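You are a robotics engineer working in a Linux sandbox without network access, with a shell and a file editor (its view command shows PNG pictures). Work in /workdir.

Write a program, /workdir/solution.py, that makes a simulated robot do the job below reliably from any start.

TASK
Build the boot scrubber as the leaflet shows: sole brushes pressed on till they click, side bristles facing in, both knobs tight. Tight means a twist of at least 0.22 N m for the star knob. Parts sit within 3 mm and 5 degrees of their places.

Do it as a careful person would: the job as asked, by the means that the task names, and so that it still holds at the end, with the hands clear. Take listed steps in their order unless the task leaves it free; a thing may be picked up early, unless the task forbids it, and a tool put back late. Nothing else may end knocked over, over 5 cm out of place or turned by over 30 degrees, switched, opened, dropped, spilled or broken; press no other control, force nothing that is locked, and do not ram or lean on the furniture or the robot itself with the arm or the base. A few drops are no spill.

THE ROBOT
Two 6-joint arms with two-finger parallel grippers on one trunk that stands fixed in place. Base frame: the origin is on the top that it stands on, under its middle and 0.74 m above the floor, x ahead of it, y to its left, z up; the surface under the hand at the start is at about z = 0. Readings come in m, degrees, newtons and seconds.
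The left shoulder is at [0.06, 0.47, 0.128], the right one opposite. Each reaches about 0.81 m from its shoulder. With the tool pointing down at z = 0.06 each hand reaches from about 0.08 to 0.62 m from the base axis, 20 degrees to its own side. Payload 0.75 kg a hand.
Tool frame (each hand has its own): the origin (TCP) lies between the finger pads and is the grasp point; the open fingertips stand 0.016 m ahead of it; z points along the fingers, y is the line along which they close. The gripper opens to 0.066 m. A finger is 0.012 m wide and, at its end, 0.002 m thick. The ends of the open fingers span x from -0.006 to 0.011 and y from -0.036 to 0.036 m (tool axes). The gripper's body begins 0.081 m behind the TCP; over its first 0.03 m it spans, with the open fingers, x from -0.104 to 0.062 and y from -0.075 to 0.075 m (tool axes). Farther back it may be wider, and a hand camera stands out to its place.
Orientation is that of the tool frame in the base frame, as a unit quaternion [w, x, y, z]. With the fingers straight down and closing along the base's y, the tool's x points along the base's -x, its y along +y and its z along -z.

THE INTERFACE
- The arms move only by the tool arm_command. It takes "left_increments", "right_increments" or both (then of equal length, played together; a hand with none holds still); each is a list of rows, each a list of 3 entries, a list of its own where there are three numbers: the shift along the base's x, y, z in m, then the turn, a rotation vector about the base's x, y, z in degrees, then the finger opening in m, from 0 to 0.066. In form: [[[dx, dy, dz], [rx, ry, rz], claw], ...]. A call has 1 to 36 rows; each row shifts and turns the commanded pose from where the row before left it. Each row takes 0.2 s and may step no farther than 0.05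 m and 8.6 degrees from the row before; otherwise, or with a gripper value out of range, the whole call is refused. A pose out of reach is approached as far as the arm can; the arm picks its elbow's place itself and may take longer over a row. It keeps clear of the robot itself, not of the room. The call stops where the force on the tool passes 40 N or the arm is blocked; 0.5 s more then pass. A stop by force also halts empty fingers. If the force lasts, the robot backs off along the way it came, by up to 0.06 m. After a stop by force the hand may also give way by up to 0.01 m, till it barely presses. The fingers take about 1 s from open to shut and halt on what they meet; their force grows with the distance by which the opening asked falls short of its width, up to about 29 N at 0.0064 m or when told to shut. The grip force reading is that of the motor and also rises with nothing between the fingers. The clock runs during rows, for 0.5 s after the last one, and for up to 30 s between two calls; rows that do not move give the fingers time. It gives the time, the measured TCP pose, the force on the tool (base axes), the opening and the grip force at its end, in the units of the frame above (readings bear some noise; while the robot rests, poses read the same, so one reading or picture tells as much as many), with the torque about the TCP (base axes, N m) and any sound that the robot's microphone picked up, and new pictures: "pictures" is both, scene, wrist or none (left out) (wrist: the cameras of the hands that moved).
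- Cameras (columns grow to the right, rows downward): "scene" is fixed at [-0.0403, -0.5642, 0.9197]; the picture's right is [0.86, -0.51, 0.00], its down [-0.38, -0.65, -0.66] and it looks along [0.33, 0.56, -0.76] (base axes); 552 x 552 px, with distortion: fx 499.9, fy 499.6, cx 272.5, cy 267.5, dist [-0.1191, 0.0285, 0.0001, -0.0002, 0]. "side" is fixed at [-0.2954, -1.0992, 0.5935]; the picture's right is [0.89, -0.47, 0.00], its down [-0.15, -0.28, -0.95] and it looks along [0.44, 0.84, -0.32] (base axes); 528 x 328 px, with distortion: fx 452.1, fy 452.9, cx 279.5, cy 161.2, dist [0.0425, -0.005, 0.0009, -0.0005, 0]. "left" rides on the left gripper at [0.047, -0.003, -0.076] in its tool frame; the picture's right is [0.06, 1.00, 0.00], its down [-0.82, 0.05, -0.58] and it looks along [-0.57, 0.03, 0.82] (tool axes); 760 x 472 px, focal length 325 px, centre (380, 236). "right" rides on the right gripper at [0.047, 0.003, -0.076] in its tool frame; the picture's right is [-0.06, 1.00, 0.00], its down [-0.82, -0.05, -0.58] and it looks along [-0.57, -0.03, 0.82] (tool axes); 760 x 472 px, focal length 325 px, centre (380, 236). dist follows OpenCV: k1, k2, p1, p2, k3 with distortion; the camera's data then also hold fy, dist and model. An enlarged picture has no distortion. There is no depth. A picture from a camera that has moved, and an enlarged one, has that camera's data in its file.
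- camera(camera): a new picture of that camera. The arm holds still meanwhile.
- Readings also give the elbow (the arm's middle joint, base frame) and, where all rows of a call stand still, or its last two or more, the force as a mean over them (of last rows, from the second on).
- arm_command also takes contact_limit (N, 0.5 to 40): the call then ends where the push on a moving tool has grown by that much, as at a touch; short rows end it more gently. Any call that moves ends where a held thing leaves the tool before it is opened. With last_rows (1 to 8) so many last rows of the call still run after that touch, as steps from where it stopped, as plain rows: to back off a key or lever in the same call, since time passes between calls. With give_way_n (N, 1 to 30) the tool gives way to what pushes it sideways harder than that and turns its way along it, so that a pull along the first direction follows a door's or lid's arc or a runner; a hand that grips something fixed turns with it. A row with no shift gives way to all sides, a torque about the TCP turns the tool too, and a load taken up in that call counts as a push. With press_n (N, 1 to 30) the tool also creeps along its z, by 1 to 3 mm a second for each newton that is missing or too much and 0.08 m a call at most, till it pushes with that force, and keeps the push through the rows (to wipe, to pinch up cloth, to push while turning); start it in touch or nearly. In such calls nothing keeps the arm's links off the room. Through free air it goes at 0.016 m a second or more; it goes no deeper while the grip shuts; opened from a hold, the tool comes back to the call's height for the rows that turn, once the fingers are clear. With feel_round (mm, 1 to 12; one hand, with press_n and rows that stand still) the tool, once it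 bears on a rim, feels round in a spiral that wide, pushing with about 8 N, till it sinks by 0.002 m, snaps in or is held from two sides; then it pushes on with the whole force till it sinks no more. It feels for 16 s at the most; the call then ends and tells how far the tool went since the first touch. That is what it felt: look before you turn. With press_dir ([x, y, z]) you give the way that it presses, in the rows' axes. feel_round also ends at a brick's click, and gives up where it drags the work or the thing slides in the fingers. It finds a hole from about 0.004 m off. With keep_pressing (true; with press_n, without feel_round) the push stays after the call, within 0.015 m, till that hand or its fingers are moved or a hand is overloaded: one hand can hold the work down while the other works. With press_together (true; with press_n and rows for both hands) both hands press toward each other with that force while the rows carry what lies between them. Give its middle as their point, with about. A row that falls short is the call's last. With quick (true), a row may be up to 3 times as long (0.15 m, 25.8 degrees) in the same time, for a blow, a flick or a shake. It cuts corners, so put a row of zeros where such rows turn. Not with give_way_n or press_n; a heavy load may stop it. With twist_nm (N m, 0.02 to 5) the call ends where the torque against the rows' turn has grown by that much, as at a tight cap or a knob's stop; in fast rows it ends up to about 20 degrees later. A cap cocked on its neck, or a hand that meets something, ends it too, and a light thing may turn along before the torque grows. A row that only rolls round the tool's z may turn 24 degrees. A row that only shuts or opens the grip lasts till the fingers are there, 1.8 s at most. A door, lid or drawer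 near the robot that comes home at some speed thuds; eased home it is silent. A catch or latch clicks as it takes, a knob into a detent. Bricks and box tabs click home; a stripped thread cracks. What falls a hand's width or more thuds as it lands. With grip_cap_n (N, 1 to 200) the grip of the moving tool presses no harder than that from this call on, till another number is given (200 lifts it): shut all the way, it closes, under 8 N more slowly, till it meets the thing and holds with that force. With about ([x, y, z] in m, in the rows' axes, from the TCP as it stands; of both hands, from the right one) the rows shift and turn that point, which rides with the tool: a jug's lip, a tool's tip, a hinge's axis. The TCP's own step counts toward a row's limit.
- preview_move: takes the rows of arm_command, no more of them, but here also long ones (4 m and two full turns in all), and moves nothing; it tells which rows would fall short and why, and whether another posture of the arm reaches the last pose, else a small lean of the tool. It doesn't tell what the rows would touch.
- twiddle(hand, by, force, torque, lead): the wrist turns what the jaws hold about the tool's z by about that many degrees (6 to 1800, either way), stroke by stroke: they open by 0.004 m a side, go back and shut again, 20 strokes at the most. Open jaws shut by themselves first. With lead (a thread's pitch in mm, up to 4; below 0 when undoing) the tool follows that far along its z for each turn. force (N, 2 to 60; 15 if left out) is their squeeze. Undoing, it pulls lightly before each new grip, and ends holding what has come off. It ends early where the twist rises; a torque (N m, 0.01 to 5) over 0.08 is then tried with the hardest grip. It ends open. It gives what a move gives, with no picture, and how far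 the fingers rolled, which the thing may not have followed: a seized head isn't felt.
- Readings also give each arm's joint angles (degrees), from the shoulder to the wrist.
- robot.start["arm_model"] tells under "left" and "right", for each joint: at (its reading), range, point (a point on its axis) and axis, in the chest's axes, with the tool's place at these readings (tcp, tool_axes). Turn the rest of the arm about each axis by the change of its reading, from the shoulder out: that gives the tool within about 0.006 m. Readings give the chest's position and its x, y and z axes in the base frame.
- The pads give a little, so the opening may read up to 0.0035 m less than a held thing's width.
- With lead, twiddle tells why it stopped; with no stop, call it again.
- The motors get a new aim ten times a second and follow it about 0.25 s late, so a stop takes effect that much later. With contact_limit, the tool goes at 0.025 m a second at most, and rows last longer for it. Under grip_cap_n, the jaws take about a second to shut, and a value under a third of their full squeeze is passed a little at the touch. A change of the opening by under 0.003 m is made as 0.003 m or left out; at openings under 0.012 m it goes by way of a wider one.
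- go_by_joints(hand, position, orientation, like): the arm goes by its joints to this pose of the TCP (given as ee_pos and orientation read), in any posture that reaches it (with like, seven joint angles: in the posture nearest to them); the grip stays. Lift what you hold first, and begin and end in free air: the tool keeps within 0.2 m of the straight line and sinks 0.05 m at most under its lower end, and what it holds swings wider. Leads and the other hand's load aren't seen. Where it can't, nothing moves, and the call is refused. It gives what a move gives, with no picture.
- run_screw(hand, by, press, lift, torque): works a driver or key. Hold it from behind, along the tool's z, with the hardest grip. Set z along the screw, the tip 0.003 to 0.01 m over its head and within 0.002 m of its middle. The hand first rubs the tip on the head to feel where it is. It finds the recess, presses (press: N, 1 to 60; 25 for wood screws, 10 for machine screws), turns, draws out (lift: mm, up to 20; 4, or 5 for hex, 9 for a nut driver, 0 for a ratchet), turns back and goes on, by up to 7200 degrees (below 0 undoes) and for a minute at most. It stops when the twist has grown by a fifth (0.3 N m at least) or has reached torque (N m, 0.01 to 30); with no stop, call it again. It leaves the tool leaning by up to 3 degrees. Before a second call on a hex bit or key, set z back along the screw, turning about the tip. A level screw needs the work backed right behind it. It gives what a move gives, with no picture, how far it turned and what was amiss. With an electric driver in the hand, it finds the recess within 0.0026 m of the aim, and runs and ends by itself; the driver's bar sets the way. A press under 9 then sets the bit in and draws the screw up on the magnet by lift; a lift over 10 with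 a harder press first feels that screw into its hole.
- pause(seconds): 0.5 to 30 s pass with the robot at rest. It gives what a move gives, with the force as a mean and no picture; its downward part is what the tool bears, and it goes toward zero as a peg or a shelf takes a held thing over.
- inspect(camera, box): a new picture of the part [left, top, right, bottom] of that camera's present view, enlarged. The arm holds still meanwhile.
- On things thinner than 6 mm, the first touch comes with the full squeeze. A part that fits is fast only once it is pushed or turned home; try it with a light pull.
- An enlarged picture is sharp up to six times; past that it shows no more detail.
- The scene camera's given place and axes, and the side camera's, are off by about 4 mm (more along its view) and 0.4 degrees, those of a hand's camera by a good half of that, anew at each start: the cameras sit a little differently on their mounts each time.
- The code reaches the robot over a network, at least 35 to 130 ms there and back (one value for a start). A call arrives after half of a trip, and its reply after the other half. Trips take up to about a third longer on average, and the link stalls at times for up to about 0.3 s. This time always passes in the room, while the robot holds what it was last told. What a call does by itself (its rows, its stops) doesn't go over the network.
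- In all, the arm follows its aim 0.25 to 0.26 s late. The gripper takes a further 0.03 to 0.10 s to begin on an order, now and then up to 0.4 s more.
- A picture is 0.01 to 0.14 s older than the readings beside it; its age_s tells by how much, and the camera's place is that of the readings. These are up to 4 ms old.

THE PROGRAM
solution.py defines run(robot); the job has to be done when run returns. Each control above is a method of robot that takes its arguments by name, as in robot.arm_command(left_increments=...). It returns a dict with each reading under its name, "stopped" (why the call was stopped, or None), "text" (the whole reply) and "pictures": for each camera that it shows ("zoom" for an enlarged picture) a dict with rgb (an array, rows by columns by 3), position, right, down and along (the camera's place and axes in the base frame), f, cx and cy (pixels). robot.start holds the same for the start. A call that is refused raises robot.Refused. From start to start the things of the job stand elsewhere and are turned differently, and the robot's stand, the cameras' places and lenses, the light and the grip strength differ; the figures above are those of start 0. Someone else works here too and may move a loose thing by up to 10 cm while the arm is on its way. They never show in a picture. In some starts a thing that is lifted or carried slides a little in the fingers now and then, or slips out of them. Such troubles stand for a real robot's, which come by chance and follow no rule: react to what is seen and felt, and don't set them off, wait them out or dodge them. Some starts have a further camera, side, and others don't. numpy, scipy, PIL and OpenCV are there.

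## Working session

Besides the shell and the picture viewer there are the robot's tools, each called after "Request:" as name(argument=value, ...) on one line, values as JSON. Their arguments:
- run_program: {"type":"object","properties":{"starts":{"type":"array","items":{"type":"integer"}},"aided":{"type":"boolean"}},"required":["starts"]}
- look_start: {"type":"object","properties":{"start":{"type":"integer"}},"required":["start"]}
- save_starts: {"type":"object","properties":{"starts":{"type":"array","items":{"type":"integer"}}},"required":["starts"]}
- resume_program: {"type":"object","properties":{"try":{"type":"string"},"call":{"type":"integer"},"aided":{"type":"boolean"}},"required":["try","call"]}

Start 0 reads:
time: 0.0
left_ee_pos: [0.2911, 0.3599, 0.2978]
left_orientation: [-0.003, 0.0, 1.0, 0.001]
left_ft_force: [0.2, 1.1, 0.2]
left_moment: [0.02, -0.01, 0.02]
left_opening: 0.066
left_grasp_force: 0.2
left_joint angles: [25.5, -17.9, 0.0, 95.3, 0.1, 102.9, 25.5]
left_elbow: [0.0279, 0.485, 0.4318]
right_ee_pos: [0.3003, -0.4699, 0.3263]
right_orientation: [-0.003, 0.001, 1.0, 0.001]
right_ft_force: [-0.4, 0.7, 0.7]
right_moment: [0.01, -0.04, 0.0]
right_opening: 0.066
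right_grasp_force: 0.1
right_joint angles: [0.0, -19.3, 0.0, 90.8, 0.1, 108.9, 0.0]
right_elbow: [0.0172, -0.4701, 0.431]
chest position: [0.0002, 0.0001, 0.1279]
chest axes: [[1.0, 0.0, 0.0], [0.0, 1.0, 0.0], [0.0, 0.0, 1.0]]
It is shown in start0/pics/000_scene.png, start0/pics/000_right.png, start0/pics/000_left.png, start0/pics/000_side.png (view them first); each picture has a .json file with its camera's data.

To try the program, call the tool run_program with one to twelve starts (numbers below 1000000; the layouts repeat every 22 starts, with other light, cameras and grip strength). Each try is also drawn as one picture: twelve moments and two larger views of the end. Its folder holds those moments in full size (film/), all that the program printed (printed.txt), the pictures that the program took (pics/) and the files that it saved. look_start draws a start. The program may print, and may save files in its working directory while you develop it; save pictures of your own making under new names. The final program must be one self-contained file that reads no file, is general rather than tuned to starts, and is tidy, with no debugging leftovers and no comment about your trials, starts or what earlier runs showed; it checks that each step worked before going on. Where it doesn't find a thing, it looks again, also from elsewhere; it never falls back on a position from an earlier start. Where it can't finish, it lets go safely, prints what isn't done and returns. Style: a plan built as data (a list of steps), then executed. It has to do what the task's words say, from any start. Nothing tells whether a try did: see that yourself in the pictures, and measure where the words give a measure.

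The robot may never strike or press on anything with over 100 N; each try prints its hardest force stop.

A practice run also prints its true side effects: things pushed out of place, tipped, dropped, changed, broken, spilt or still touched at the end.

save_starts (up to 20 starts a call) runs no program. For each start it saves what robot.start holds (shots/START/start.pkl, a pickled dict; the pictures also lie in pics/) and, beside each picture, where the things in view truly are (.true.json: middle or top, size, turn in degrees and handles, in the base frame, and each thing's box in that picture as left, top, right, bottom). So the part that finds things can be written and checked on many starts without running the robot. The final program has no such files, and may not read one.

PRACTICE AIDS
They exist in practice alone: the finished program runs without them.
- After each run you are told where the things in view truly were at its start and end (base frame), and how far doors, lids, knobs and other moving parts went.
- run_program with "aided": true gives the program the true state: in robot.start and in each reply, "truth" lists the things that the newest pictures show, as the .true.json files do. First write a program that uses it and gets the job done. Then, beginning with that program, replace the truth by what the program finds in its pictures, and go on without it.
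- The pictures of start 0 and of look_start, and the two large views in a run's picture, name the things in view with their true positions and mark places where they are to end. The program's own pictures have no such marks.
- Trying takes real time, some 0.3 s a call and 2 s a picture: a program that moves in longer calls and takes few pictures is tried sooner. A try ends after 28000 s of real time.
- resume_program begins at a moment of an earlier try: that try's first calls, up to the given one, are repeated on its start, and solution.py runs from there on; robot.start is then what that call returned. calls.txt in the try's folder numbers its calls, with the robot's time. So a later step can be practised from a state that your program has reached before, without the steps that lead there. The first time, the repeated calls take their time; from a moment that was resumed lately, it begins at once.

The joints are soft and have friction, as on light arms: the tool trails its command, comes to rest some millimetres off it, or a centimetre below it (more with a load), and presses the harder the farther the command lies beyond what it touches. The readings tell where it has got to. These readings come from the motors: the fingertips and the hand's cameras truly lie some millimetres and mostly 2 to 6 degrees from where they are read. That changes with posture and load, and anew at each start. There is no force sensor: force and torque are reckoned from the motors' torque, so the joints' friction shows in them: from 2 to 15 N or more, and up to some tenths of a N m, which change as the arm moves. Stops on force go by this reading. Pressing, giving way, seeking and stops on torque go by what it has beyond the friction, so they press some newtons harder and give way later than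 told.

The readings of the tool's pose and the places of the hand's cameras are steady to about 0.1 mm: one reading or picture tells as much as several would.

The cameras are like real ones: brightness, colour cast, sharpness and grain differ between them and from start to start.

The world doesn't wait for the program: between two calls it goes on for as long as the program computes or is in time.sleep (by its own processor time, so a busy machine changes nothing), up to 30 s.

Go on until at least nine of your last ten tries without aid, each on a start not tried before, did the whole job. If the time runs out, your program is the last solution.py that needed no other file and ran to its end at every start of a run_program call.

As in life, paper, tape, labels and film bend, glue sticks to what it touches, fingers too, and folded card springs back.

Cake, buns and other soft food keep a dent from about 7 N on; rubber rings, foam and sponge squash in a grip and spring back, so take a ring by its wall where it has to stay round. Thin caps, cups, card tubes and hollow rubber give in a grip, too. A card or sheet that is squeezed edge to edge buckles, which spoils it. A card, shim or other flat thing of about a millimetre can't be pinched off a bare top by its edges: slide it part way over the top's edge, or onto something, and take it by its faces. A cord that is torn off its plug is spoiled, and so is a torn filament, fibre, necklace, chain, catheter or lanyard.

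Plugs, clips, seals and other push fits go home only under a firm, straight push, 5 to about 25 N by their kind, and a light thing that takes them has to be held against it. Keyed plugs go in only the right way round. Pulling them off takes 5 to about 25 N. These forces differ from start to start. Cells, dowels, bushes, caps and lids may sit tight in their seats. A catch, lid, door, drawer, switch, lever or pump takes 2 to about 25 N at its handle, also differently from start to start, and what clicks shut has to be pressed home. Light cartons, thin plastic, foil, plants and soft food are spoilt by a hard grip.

```bash
cd /workdir; ls -laR . | head -50; cat start0/pics/*.json; nproc; free -g; python3 -c "import sys, numpy, scipy, cv2, PIL; print(sys.version, numpy.__version__, scipy.__version__, cv2.__version__)"; pip list 2>/dev/null
```

```text
.:
total 16
drwxr-xr-x  4 agent agent 4096 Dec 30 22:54 .
drwxr-xr-x 22 root  root  4096 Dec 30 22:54 ..
drwxr-xr-x  2 agent agent 4096 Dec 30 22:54 pics
drwxr-xr-x  3 agent agent 4096 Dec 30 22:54 start0

./pics:
total 8
drwxr-xr-x 2 agent agent 4096 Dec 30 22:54 .
drwxr-xr-x 4 agent agent 4096 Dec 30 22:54 ..

./start0:
total 12
drwxr-xr-x 3 agent agent 4096 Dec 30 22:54 .
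drwxr-xr-x 4 agent agent 4096 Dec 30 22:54 ..
drwxr-xr-x 2 agent agent 4096 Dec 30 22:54 pics

./start0/pics:
total 1664
drwxr-xr-x 2 agent agent   4096 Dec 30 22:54 .
drwxr-xr-x 3 agent agent   4096 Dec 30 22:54 ..
-rw-r--r-- 1 agent agent    197 Jan  1  1970 000_left.json
-rw-r--r-- 1 agent agent 399894 Jan  1  1970 000_left.png
-rw-r--r-- 1 agent agent    199 Jan  1  1970 000_right.json
-rw-r--r-- 1 agent agent 538773 Jan  1  1970 000_right.png
-rw-r--r-- 1 agent agent    278 Jan  1  1970 000_scene.json
-rw-r--r-- 1 agent agent 447535 Jan  1  1970 000_scene.png
-rw-r--r-- 1 agent agent    278 Jan  1  1970 000_side.json
-rw-r--r-- 1 agent agent 286634 Jan  1  1970 000_side.png
{"position": [0.2445, 0.3571, 0.3736], "right": [-0.0598, 0.9982, 0.0012], "down": [0.819, 0.0484, 0.5718], "along": [0.5706, 0.0352, -0.8204], "f": 325.3, "cx": 380.0, "cy": 236.0, "age_s": 0.023}{"position": [0.2541, -0.4664, 0.402], "right": [0.0616, 0.9981, 0.0006], "down": [0.8199, -0.0509, 0.5703], "along": [0.5692, -0.0346, -0.8215], "f": 325.3, "cx": 380.0, "cy": 236.0, "age_s": 0.028}{"position": [-0.0403, -0.5642, 0.9197], "right": [0.8605, -0.5095, 0.0], "down": [-0.3847, -0.6498, -0.6556], "along": [0.334, 0.5641, -0.7551], "f": 499.9, "cx": 272.5, "cy": 267.5, "fy": 499.6, "dist": [-0.1191, 0.0285, 0.0001, -0.0002, 0], "model": "radial", "age_s": 0.026}{"position": [-0.2954, -1.0992, 0.5935], "right": [0.8852, -0.4652, 0.0], "down": [-0.1478, -0.2812, -0.9482], "along": [0.4411, 0.8394, -0.3177], "f": 452.1, "cx": 279.5, "cy": 161.2, "fy": 452.9, "dist": [0.0425, -0.005, 0.0009, -0.0005, 0], "model": "radial", "age_s": 0.054}2
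               total        used        free      shared  buff/cache   available
Mem:               3           0           3           0           0           3
Swap:              0           0           0
3.13.15 (main, Aug  5 2026, 12:25:43) [GCC 15.3.0] 2.3.5 1.16.1 4.12.0
```

View /workdir/start0/pics/000_scene.png

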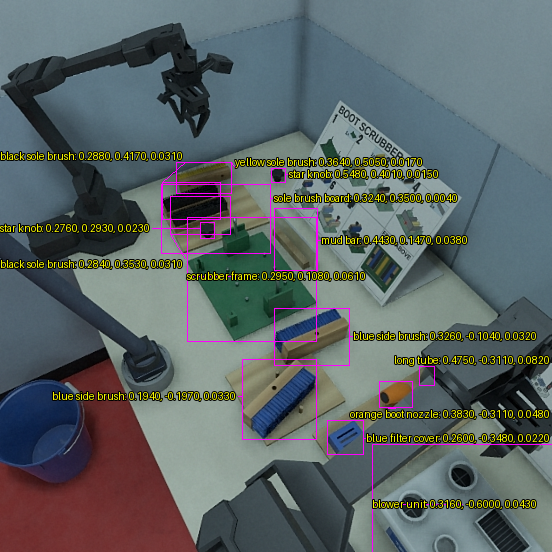

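View /workdir/start0/pics/000_right.png

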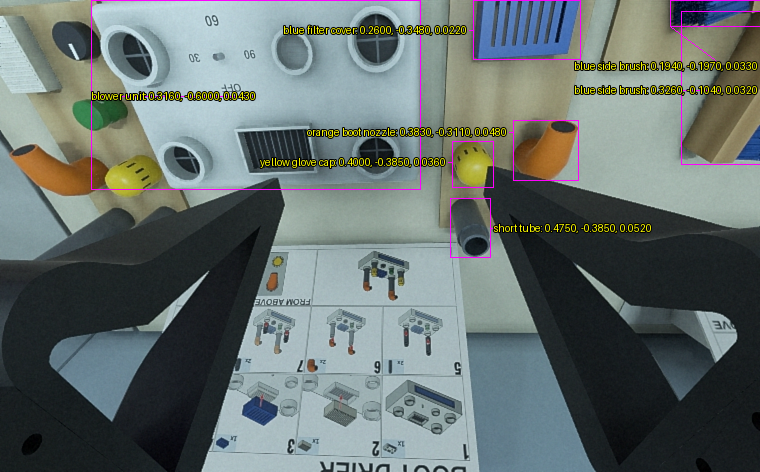

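View /workdir/start0/pics/000_left.png

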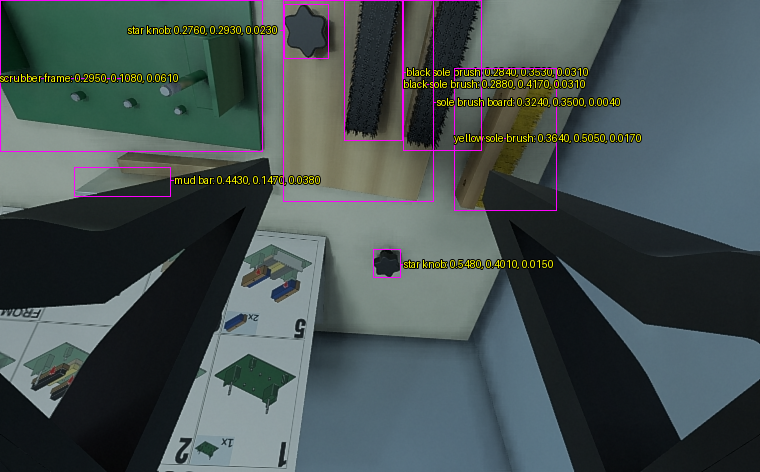

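View /workdir/start0/pics/000_side.png

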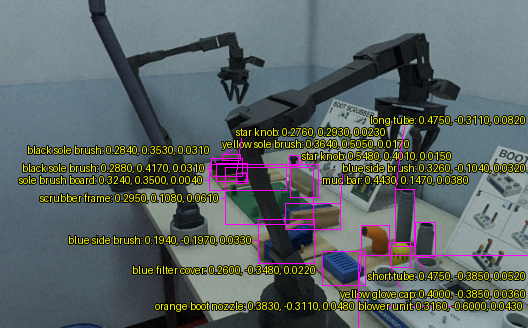

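Request:
save_starts(starts=[0,1,2,3,4,5,6,7,8,9,10,11,12,13,14,15,16,17,18,19])

```text
shots/0: start.pkl, pics/000_scene.true.json, pics/000_right.true.json, pics/000_left.true.json, pics/000_side.true.json
shots/1: start.pkl, pics/000_scene.true.json, pics/000_right.true.json, pics/000_left.true.json, pics/000_side.true.json
shots/2: start.pkl, pics/000_scene.true.json, pics/000_right.true.json, pics/000_left.true.json, pics/000_side.true.json
shots/3: start.pkl, pics/000_scene.true.json, pics/000_right.true.json, pics/000_left.true.json, pics/000_side.true.json
shots/4: start.pkl, pics/000_scene.true.json, pics/000_right.true.json, pics/000_left.true.json, pics/000_side.true.json
shots/5: start.pkl, pics/000_scene.true.json, pics/000_right.true.json, pics/000_left.true.json, pics/000_side.true.json
shots/6: start.pkl, pics/000_scene.true.json, pics/000_right.true.json, pics/000_left.true.json, pics/000_side.true.json
shots/7: start.pkl, pics/000_scene.true.json, pics/000_right.true.json, pics/000_left.true.json, pics/000_side.true.json
shots/8: start.pkl, pics/000_scene.true.json, pics/000_right.true.json, pics/000_left.true.json, pics/000_side.true.json
shots/9: start.pkl, pics/000_scene.true.json, pics/000_right.true.json, pics/000_left.true.json, pics/000_side.true.json
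shots/10: start.pkl, pics/000_scene.true.json, pics/000_right.true.json, pics/000_left.true.json, pics/000_side.true.json
shots/11: start.pkl, pics/000_scene.true.json, pics/000_right.true.json, pics/000_left.true.json, pics/000_side.true.json
shots/12: start.pkl, pics/000_scene.true.json, pics/000_right.true.json, pics/000_left.true.json, pics/000_side.true.json
shots/13: start.pkl, pics/000_scene.true.json, pics/000_right.true.json, pics/000_left.true.json, pics/000_side.true.json
shots/14: start.pkl, pics/000_scene.true.json, pics/000_right.true.json, pics/000_left.true.json, pics/000_side.true.json
shots/15: start.pkl, pics/000_scene.true.json, pics/000_right.true.json, pics/000_left.true.json, pics/000_side.true.json
shots/16: start.pkl, pics/000_scene.true.json, pics/000_right.true.json, pics/000_left.true.json, pics/000_side.true.json
shots/17: start.pkl, pics/000_scene.true.json, pics/000_right.true.json, pics/000_left.true.json, pics/000_side.true.json
shots/18: start.pkl, pics/000_scene.true.json, pics/000_right.true.json, pics/000_left.true.json, pics/000_side.true.json
shots/19: start.pkl, pics/000_scene.true.json, pics/000_right.true.json, pics/000_left.true.json, pics/000_side.true.json
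```

```bash
cd /workdir; ls -R shots | head -40; cat shots/0/pics/*scene*.true.json
```

```text
shots:
0
1
10
11
12
13
14
15
16
17
18
19
2
3
4
5
6
7
8
9

shots/0:
pics
start.pkl

shots/0/pics:
000_left.json
000_left.png
000_left.true.json
000_right.json
000_right.png
000_right.true.json
000_scene.json
000_scene.png
000_scene.true.json
000_side.json
000_side.png
000_side.true.json

{"time_s": 0.0, "things": [{"name": "scrubber frame", "centre": [0.295, 0.108, 0.061], "size": [0.26, 0.21, 0.122], "yaw": -92.0, "tilt": 0, "foot_top_z": [0.0, 0.122], "box": [187, 217, 316, 341]}, {"name": "mud bar", "centre": [0.443, 0.147, 0.038], "size": [0.18, 0.005, 0.06], "yaw": -89.0, "tilt": 0, "foot_top_z": [0.008, 0.068], "box": [274, 208, 317, 270]}, {"name": "blue side brush", "centre": [0.326, -0.104, 0.032], "size": [0.054, 0.15, 0.05], "yaw": -91.0, "tilt": 5, "foot_top_z": [0.0, 0.064], "box": [274, 308, 349, 365]}, {"name": "blue side brush", "centre": [0.194, -0.197, 0.033], "size": [0.054, 0.15, 0.05], "yaw": 106.0, "tilt": 0, "foot_top_z": [0.008, 0.058], "box": [242, 359, 316, 439]}, {"name": "black sole brush", "centre": [0.284, 0.353, 0.031], "size": [0.034, 0.15, 0.045], "yaw": -94.0, "tilt": 0, "foot_top_z": [0.008, 0.053], "box": [170, 196, 230, 234]}, {"name": "yellow sole brush", "centre": [0.364, 0.505, 0.017], "size": [0.034, 0.15, 0.045], "yaw": 84.0, "tilt": 92, "foot_top_z": [-0.001, 0.035], "box": [176, 162, 231, 193]}, {"name": "black sole brush", "centre": [0.288, 0.417, 0.031], "size": [0.034, 0.15, 0.045], "yaw": -94.0, "tilt": 0, "foot_top_z": [0.008, 0.053], "box": [162, 182, 220, 219]}, {"name": "star knob", "centre": [0.276, 0.293, 0.023], "size": [0.04, 0.036, 0.029], "yaw": -114.0, "tilt": 0, "foot_top_z": [0.008, 0.037], "box": [200, 222, 214, 238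]}, {"name": "star knob", "centre": [0.548, 0.401, 0.015], "size": [0.04, 0.036, 0.029], "yaw": 140.0, "tilt": 0, "foot_top_z": [0.0, 0.029], "box": [271, 168, 285, 182]}, {"name": "sole brush board", "centre": [0.324, 0.35, 0.004], "size": [0.17, 0.24, 0.008], "yaw": -94.0, "tilt": 0, "foot_top_z": [0.0, 0.008], "box": [161, 184, 270, 253]}, {"name": "yellow glove cap", "centre": [0.4, -0.385, 0.036], "size": [0.041, 0.041, 0.055], "yaw": -90.0, "tilt": 0, "foot_top_z": [0.008, 0.063]}, {"name": "blower unit", "centre": [0.316, -0.6, 0.043], "size": [0.3, 0.187, 0.086], "yaw": -90.0, "tilt": 0, "foot_top_z": [0.0, 0.086], "box": [372, 444, 552, 562]}, {"name": "blue filter cover", "centre": [0.26, -0.348, 0.022], "size": [0.086, 0.058, 0.028], "yaw": -90.0, "tilt": 0, "foot_top_z": [0.008, 0.036], "box": [327, 420, 363, 454]}, {"name": "orange boot nozzle", "centre": [0.383, -0.311, 0.048], "size": [0.041, 0.076, 0.08], "yaw": -90.0, "tilt": 0, "foot_top_z": [0.008, 0.088], "box": [379, 381, 412, 407]}, {"name": "short tube", "centre": [0.475, -0.385, 0.052], "size": [0.038, 0.038, 0.088], "yaw": -90.0, "tilt": 0, "foot_top_z": [0.008, 0.096]}, {"name": "long tube", "centre": [0.475, -0.311, 0.082], "size": [0.038, 0.038, 0.148], "yaw": -90.0, "tilt": 0, "foot_top_z": [0.008, 0.156], "box": [419, 366, 434, 385]}]}
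```

```bash
cd /workdir; mkdir -p tmp; cat > tmp/mont.py <<'EOF'
import sys, cv2, numpy as np
def mont(files, out, cols=3, scale=1.0):
    ims=[cv2.imread(f) for f in files]
    h=max(i.shape[0] for i in ims); w=max(i.shape[1] for i in ims)
    rows=(len(ims)+cols-1)//cols
    M=np.zeros((rows*h,cols*w,3),np.uint8)
    for k,i in enumerate(ims):
        M[(k//cols)*h:(k//cols)*h+i.shape[0],(k%cols)*w:(k%cols)*w+i.shape[1]]=i
    if scale!=1: M=cv2.resize(M,None,fx=scale,fy=scale,interpolation=cv2.INTER_AREA if scale<1 else cv2.INTER_CUBIC)
    cv2.imwrite(out,M)
if __name__=='__main__':
    mont(sys.argv[4:],sys.argv[1],int(sys.argv[2]),float(sys.argv[3]))
EOF
python3 tmp/mont.py tmp/m1.png 3 1 shots/{0,1,2,3,4,5}/pics/000_scene.png
python3 - <<'EOF'
import pickle, json
s=pickle.load(open('shots/0/start.pkl','rb'))
for k,v in s.items():
    if k=='pictures':
        for c,p in v.items(): print(c,{a:(b if a!='rgb' else b.shape) for a,b in p.items()})
    else: print(k,':',v)
EOF
```

```text
stopped : None
text : time: 0.0
left_ee_pos: [0.2911, 0.3599, 0.2978]
left_orientation: [-0.003, 0.0, 1.0, 0.001]
left_ft_force: [0.2, 1.1, 0.2]
left_moment: [0.02, -0.01, 0.02]
left_opening: 0.066
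left_grasp_force: 0.2
left_joint angles: [25.5, -17.9, 0.0, 95.3, 0.1, 102.9, 25.5]
left_elbow: [0.0279, 0.485, 0.4318]
right_ee_pos: [0.3003, -0.4699, 0.3263]
right_orientation: [-0.003, 0.001, 1.0, 0.001]
right_ft_force: [-0.4, 0.7, 0.7]
right_moment: [0.01, -0.04, 0.0]
right_opening: 0.066
right_grasp_force: 0.1
right_joint angles: [0.0, -19.3, 0.0, 90.8, 0.1, 108.9, 0.0]
right_elbow: [0.0172, -0.4701, 0.431]
chest position: [0.0002, 0.0001, 0.1279]
chest axes: [[1.0, 0.0, 0.0], [0.0, 1.0, 0.0], [0.0, 0.0, 1.0]]
time : 0.0
left_ee_pos : [0.2911, 0.3599, 0.2978]
left_orientation : [-0.003, 0.0, 1.0, 0.001]
left_ft_force : [0.2, 1.1, 0.2]
left_moment : [0.02, -0.01, 0.02]
left_opening : 0.066
left_grasp_force : 0.2
left_joint angles : [25.5, -17.9, 0.0, 95.3, 0.1, 102.9, 25.5]
left_elbow : [0.0279, 0.485, 0.4318]
right_ee_pos : [0.3003, -0.4699, 0.3263]
right_orientation : [-0.003, 0.001, 1.0, 0.001]
right_ft_force : [-0.4, 0.7, 0.7]
right_moment : [0.01, -0.04, 0.0]
right_opening : 0.066
right_grasp_force : 0.1
right_joint angles : [0.0, -19.3, 0.0, 90.8, 0.1, 108.9, 0.0]
right_elbow : [0.0172, -0.4701, 0.431]
chest position : [0.0002, 0.0001, 0.1279]
chest axes : [[1.0, 0.0, 0.0], [0.0, 1.0, 0.0], [0.0, 0.0, 1.0]]
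scene {'position': array([-0.0403, -0.5642,  0.9197]), 'right': array([ 0.8605, -0.5095,  0.    ]), 'down': array([-0.3847, -0.6498, -0.6556]), 'along': array([ 0.334 ,  0.5641, -0.7551]), 'f': 499.9, 'cx': 272.5, 'cy': 267.5, 'fy': 499.6, 'dist': array([-1.191e-01,  2.850e-02,  1.000e-04, -2.000e-04,  0.000e+00]), 'model': 'radial', 'age_s': 0.026, 'rgb': (552, 552, 3)}
right {'position': array([ 0.2541, -0.4664,  0.402 ]), 'right': array([6.160e-02, 9.981e-01, 6.000e-04]), 'down': array([ 0.8199, -0.0509,  0.5703]), 'along': array([ 0.5692, -0.0346, -0.8215]), 'f': 325.3, 'cx': 380.0, 'cy': 236.0, 'age_s': 0.028, 'rgb': (472, 760, 3)}
left {'position': array([0.2445, 0.3571, 0.3736]), 'right': array([-0.0598,  0.9982,  0.0012]), 'down': array([0.819 , 0.0484, 0.5718]), 'along': array([ 0.5706,  0.0352, -0.8204]), 'f': 325.3, 'cx': 380.0, 'cy': 236.0, 'age_s': 0.023, 'rgb': (472, 760, 3)}
side {'position': array([-0.2954, -1.0992,  0.5935]), 'right': array([ 0.8852, -0.4652,  0.    ]), 'down': array([-0.1478, -0.2812, -0.9482]), 'along': array([ 0.4411,  0.8394, -0.3177]), 'f': 452.1, 'cx': 279.5, 'cy': 161.2, 'fy': 452.9, 'dist': array([ 0.0425, -0.005 ,  0.0009, -0.0005,  0.    ]), 'model': 'radial', 'age_s': 0.054, 'rgb': (328, 528, 3)}
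arm_model : {'left': {'at': [25.48, -17.93, 0.0, 95.33, 0.07, 102.93, 25.46], 'range': [[-175.0, 175.0], [-104.0, 70.0], [0.0, 0.0], [2.0, 178.0], [-175.0, 175.0], [-105.0, 126.0], [-175.0, 175.0]], 'point': [[0.06, 0.47, -0.048], [0.06, 0.47, 0.0], [0.06, 0.47, 0.0], [0.0278, 0.4853, 0.3038], [0.204, 0.4014, 0.3474], [0.2921, 0.3594, 0.3692], [0.2915, 0.3595, 0.2645]], 'axis': [[0.0, 0.0, -1.0], [0.4302, 0.9027, 0.0], [0.0, 0.0, 0.0], [0.4302, 0.9027, 0.0], [-0.881, 0.4198, -0.218], [0.4304, 0.9026, -0.0012], [0.0058, -0.0014, 1.0]], 'slides': [False, False, False, False, False, False, False], 'tcp': [0.291, 0.3597, 0.1695], 'tool_axes': [[-1.0, -0.0002, 0.005], [-0.0002, 1.0, 0.0014], [-0.005, 0.0014, -1.0]]}, 'right': {'at': [-0.03, -19.27, 0.0, 90.76, 0.07, 108.93, 0.04], 'range': [[-175.0, 175.0], [-104.0, 70.0], [0.0, 0.0], [2.0, 178.0], [-175.0, 175.0], [-105.0, 126.0], [-175.0, 175.0]], 'point': [[0.06, -0.47, -0.048], [0.06, -0.47, 0.0], [0.06, -0.47, 0.0], [0.0172, -0.47, 0.3029], [0.2068, -0.4701, 0.3664], [0.3017, -0.4701, 0.3981], [0.3009, -0.47, 0.2934]], 'axis': [[0.0, 0.0, 1.0], [0.0005, 1.0, 0.0], [0.0, 0.0, 0.0], [0.0005, 1.0, 0.0], [0.9483, -0.0005, 0.3175], [0.0001, 1.0, 0.0012], [-0.0074, 0.0012, -1.0]], 'slides': [False, False, False, False, False, False, False], 'tcp': [0.3003, -0.4699, 0.1984], 'tool_axes': [[-1.0, 0.0016, 0.0066], [0.0016, 1.0, 0.0012], [-0.0066, 0.0012, -1.0]]}}
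```

View /workdir/tmp/m1.png

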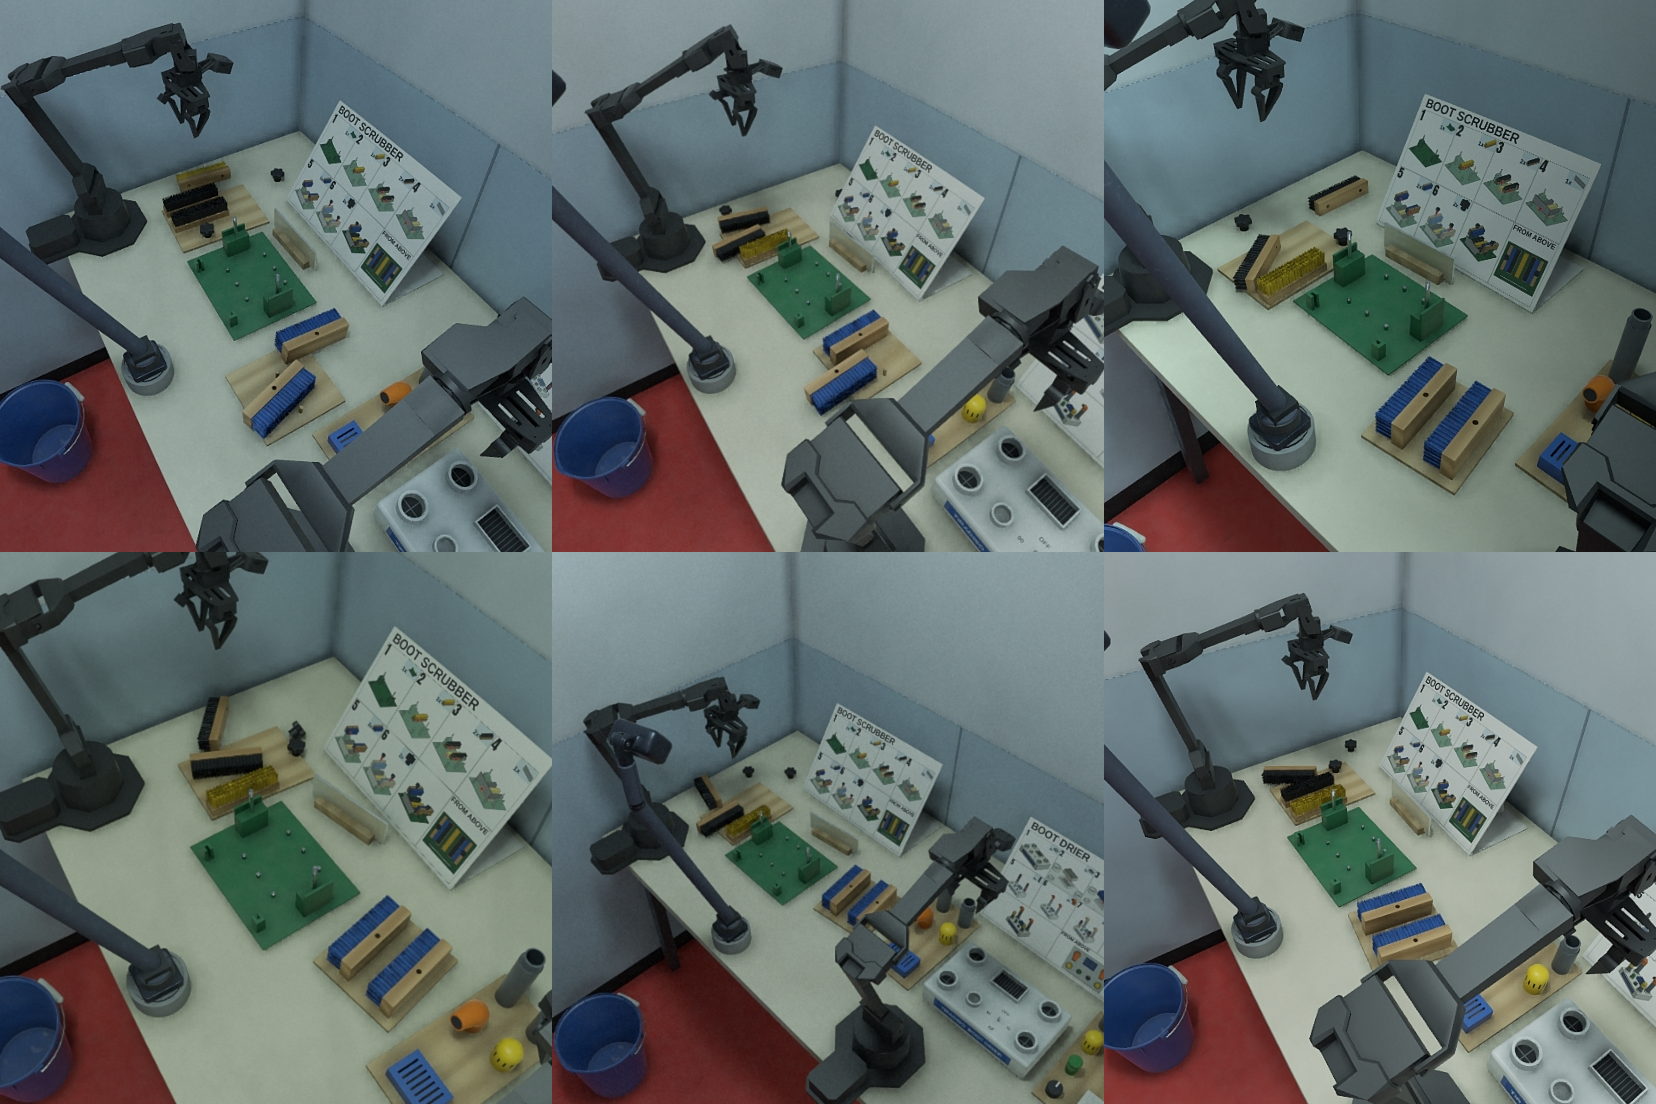

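Request:
save_starts(starts=[20,21,22,23,24,25,26,27,28,29,30,31,32,33,34,35,36,37,38,39])

```text
shots/20: start.pkl, pics/000_scene.true.json, pics/000_right.true.json, pics/000_left.true.json, pics/000_side.true.json
shots/21: start.pkl, pics/000_scene.true.json, pics/000_right.true.json, pics/000_left.true.json, pics/000_side.true.json
shots/22: start.pkl, pics/000_scene.true.json, pics/000_right.true.json, pics/000_left.true.json, pics/000_side.true.json
shots/23: start.pkl, pics/000_scene.true.json, pics/000_right.true.json, pics/000_left.true.json, pics/000_side.true.json
shots/24: start.pkl, pics/000_scene.true.json, pics/000_right.true.json, pics/000_left.true.json, pics/000_side.true.json
shots/25: start.pkl, pics/000_scene.true.json, pics/000_right.true.json, pics/000_left.true.json, pics/000_side.true.json
shots/26: start.pkl, pics/000_scene.true.json, pics/000_right.true.json, pics/000_left.true.json, pics/000_side.true.json
shots/27: start.pkl, pics/000_scene.true.json, pics/000_right.true.json, pics/000_left.true.json, pics/000_side.true.json
shots/28: start.pkl, pics/000_scene.true.json, pics/000_right.true.json, pics/000_left.true.json, pics/000_side.true.json
shots/29: start.pkl, pics/000_scene.true.json, pics/000_right.true.json, pics/000_left.true.json, pics/000_side.true.json
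shots/30: start.pkl, pics/000_scene.true.json, pics/000_right.true.json, pics/000_left.true.json, pics/000_side.true.json
shots/31: start.pkl, pics/000_scene.true.json, pics/000_right.true.json, pics/000_left.true.json, pics/000_side.true.json
shots/32: start.pkl, pics/000_scene.true.json, pics/000_right.true.json, pics/000_left.true.json, pics/000_side.true.json
shots/33: start.pkl, pics/000_scene.true.json, pics/000_right.true.json, pics/000_left.true.json, pics/000_side.true.json
shots/34: start.pkl, pics/000_scene.true.json, pics/000_right.true.json, pics/000_left.true.json, pics/000_side.true.json
shots/35: start.pkl, pics/000_scene.true.json, pics/000_right.true.json, pics/000_left.true.json, pics/000_side.true.json
shots/36: start.pkl, pics/000_scene.true.json, pics/000_right.true.json, pics/000_left.true.json, pics/000_side.true.json
shots/37: start.pkl, pics/000_scene.true.json, pics/000_right.true.json, pics/000_left.true.json, pics/000_side.true.json
shots/38: start.pkl, pics/000_scene.true.json, pics/000_right.true.json, pics/000_left.true.json, pics/000_side.true.json
shots/39: start.pkl, pics/000_scene.true.json, pics/000_right.true.json, pics/000_left.true.json, pics/000_side.true.json
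```

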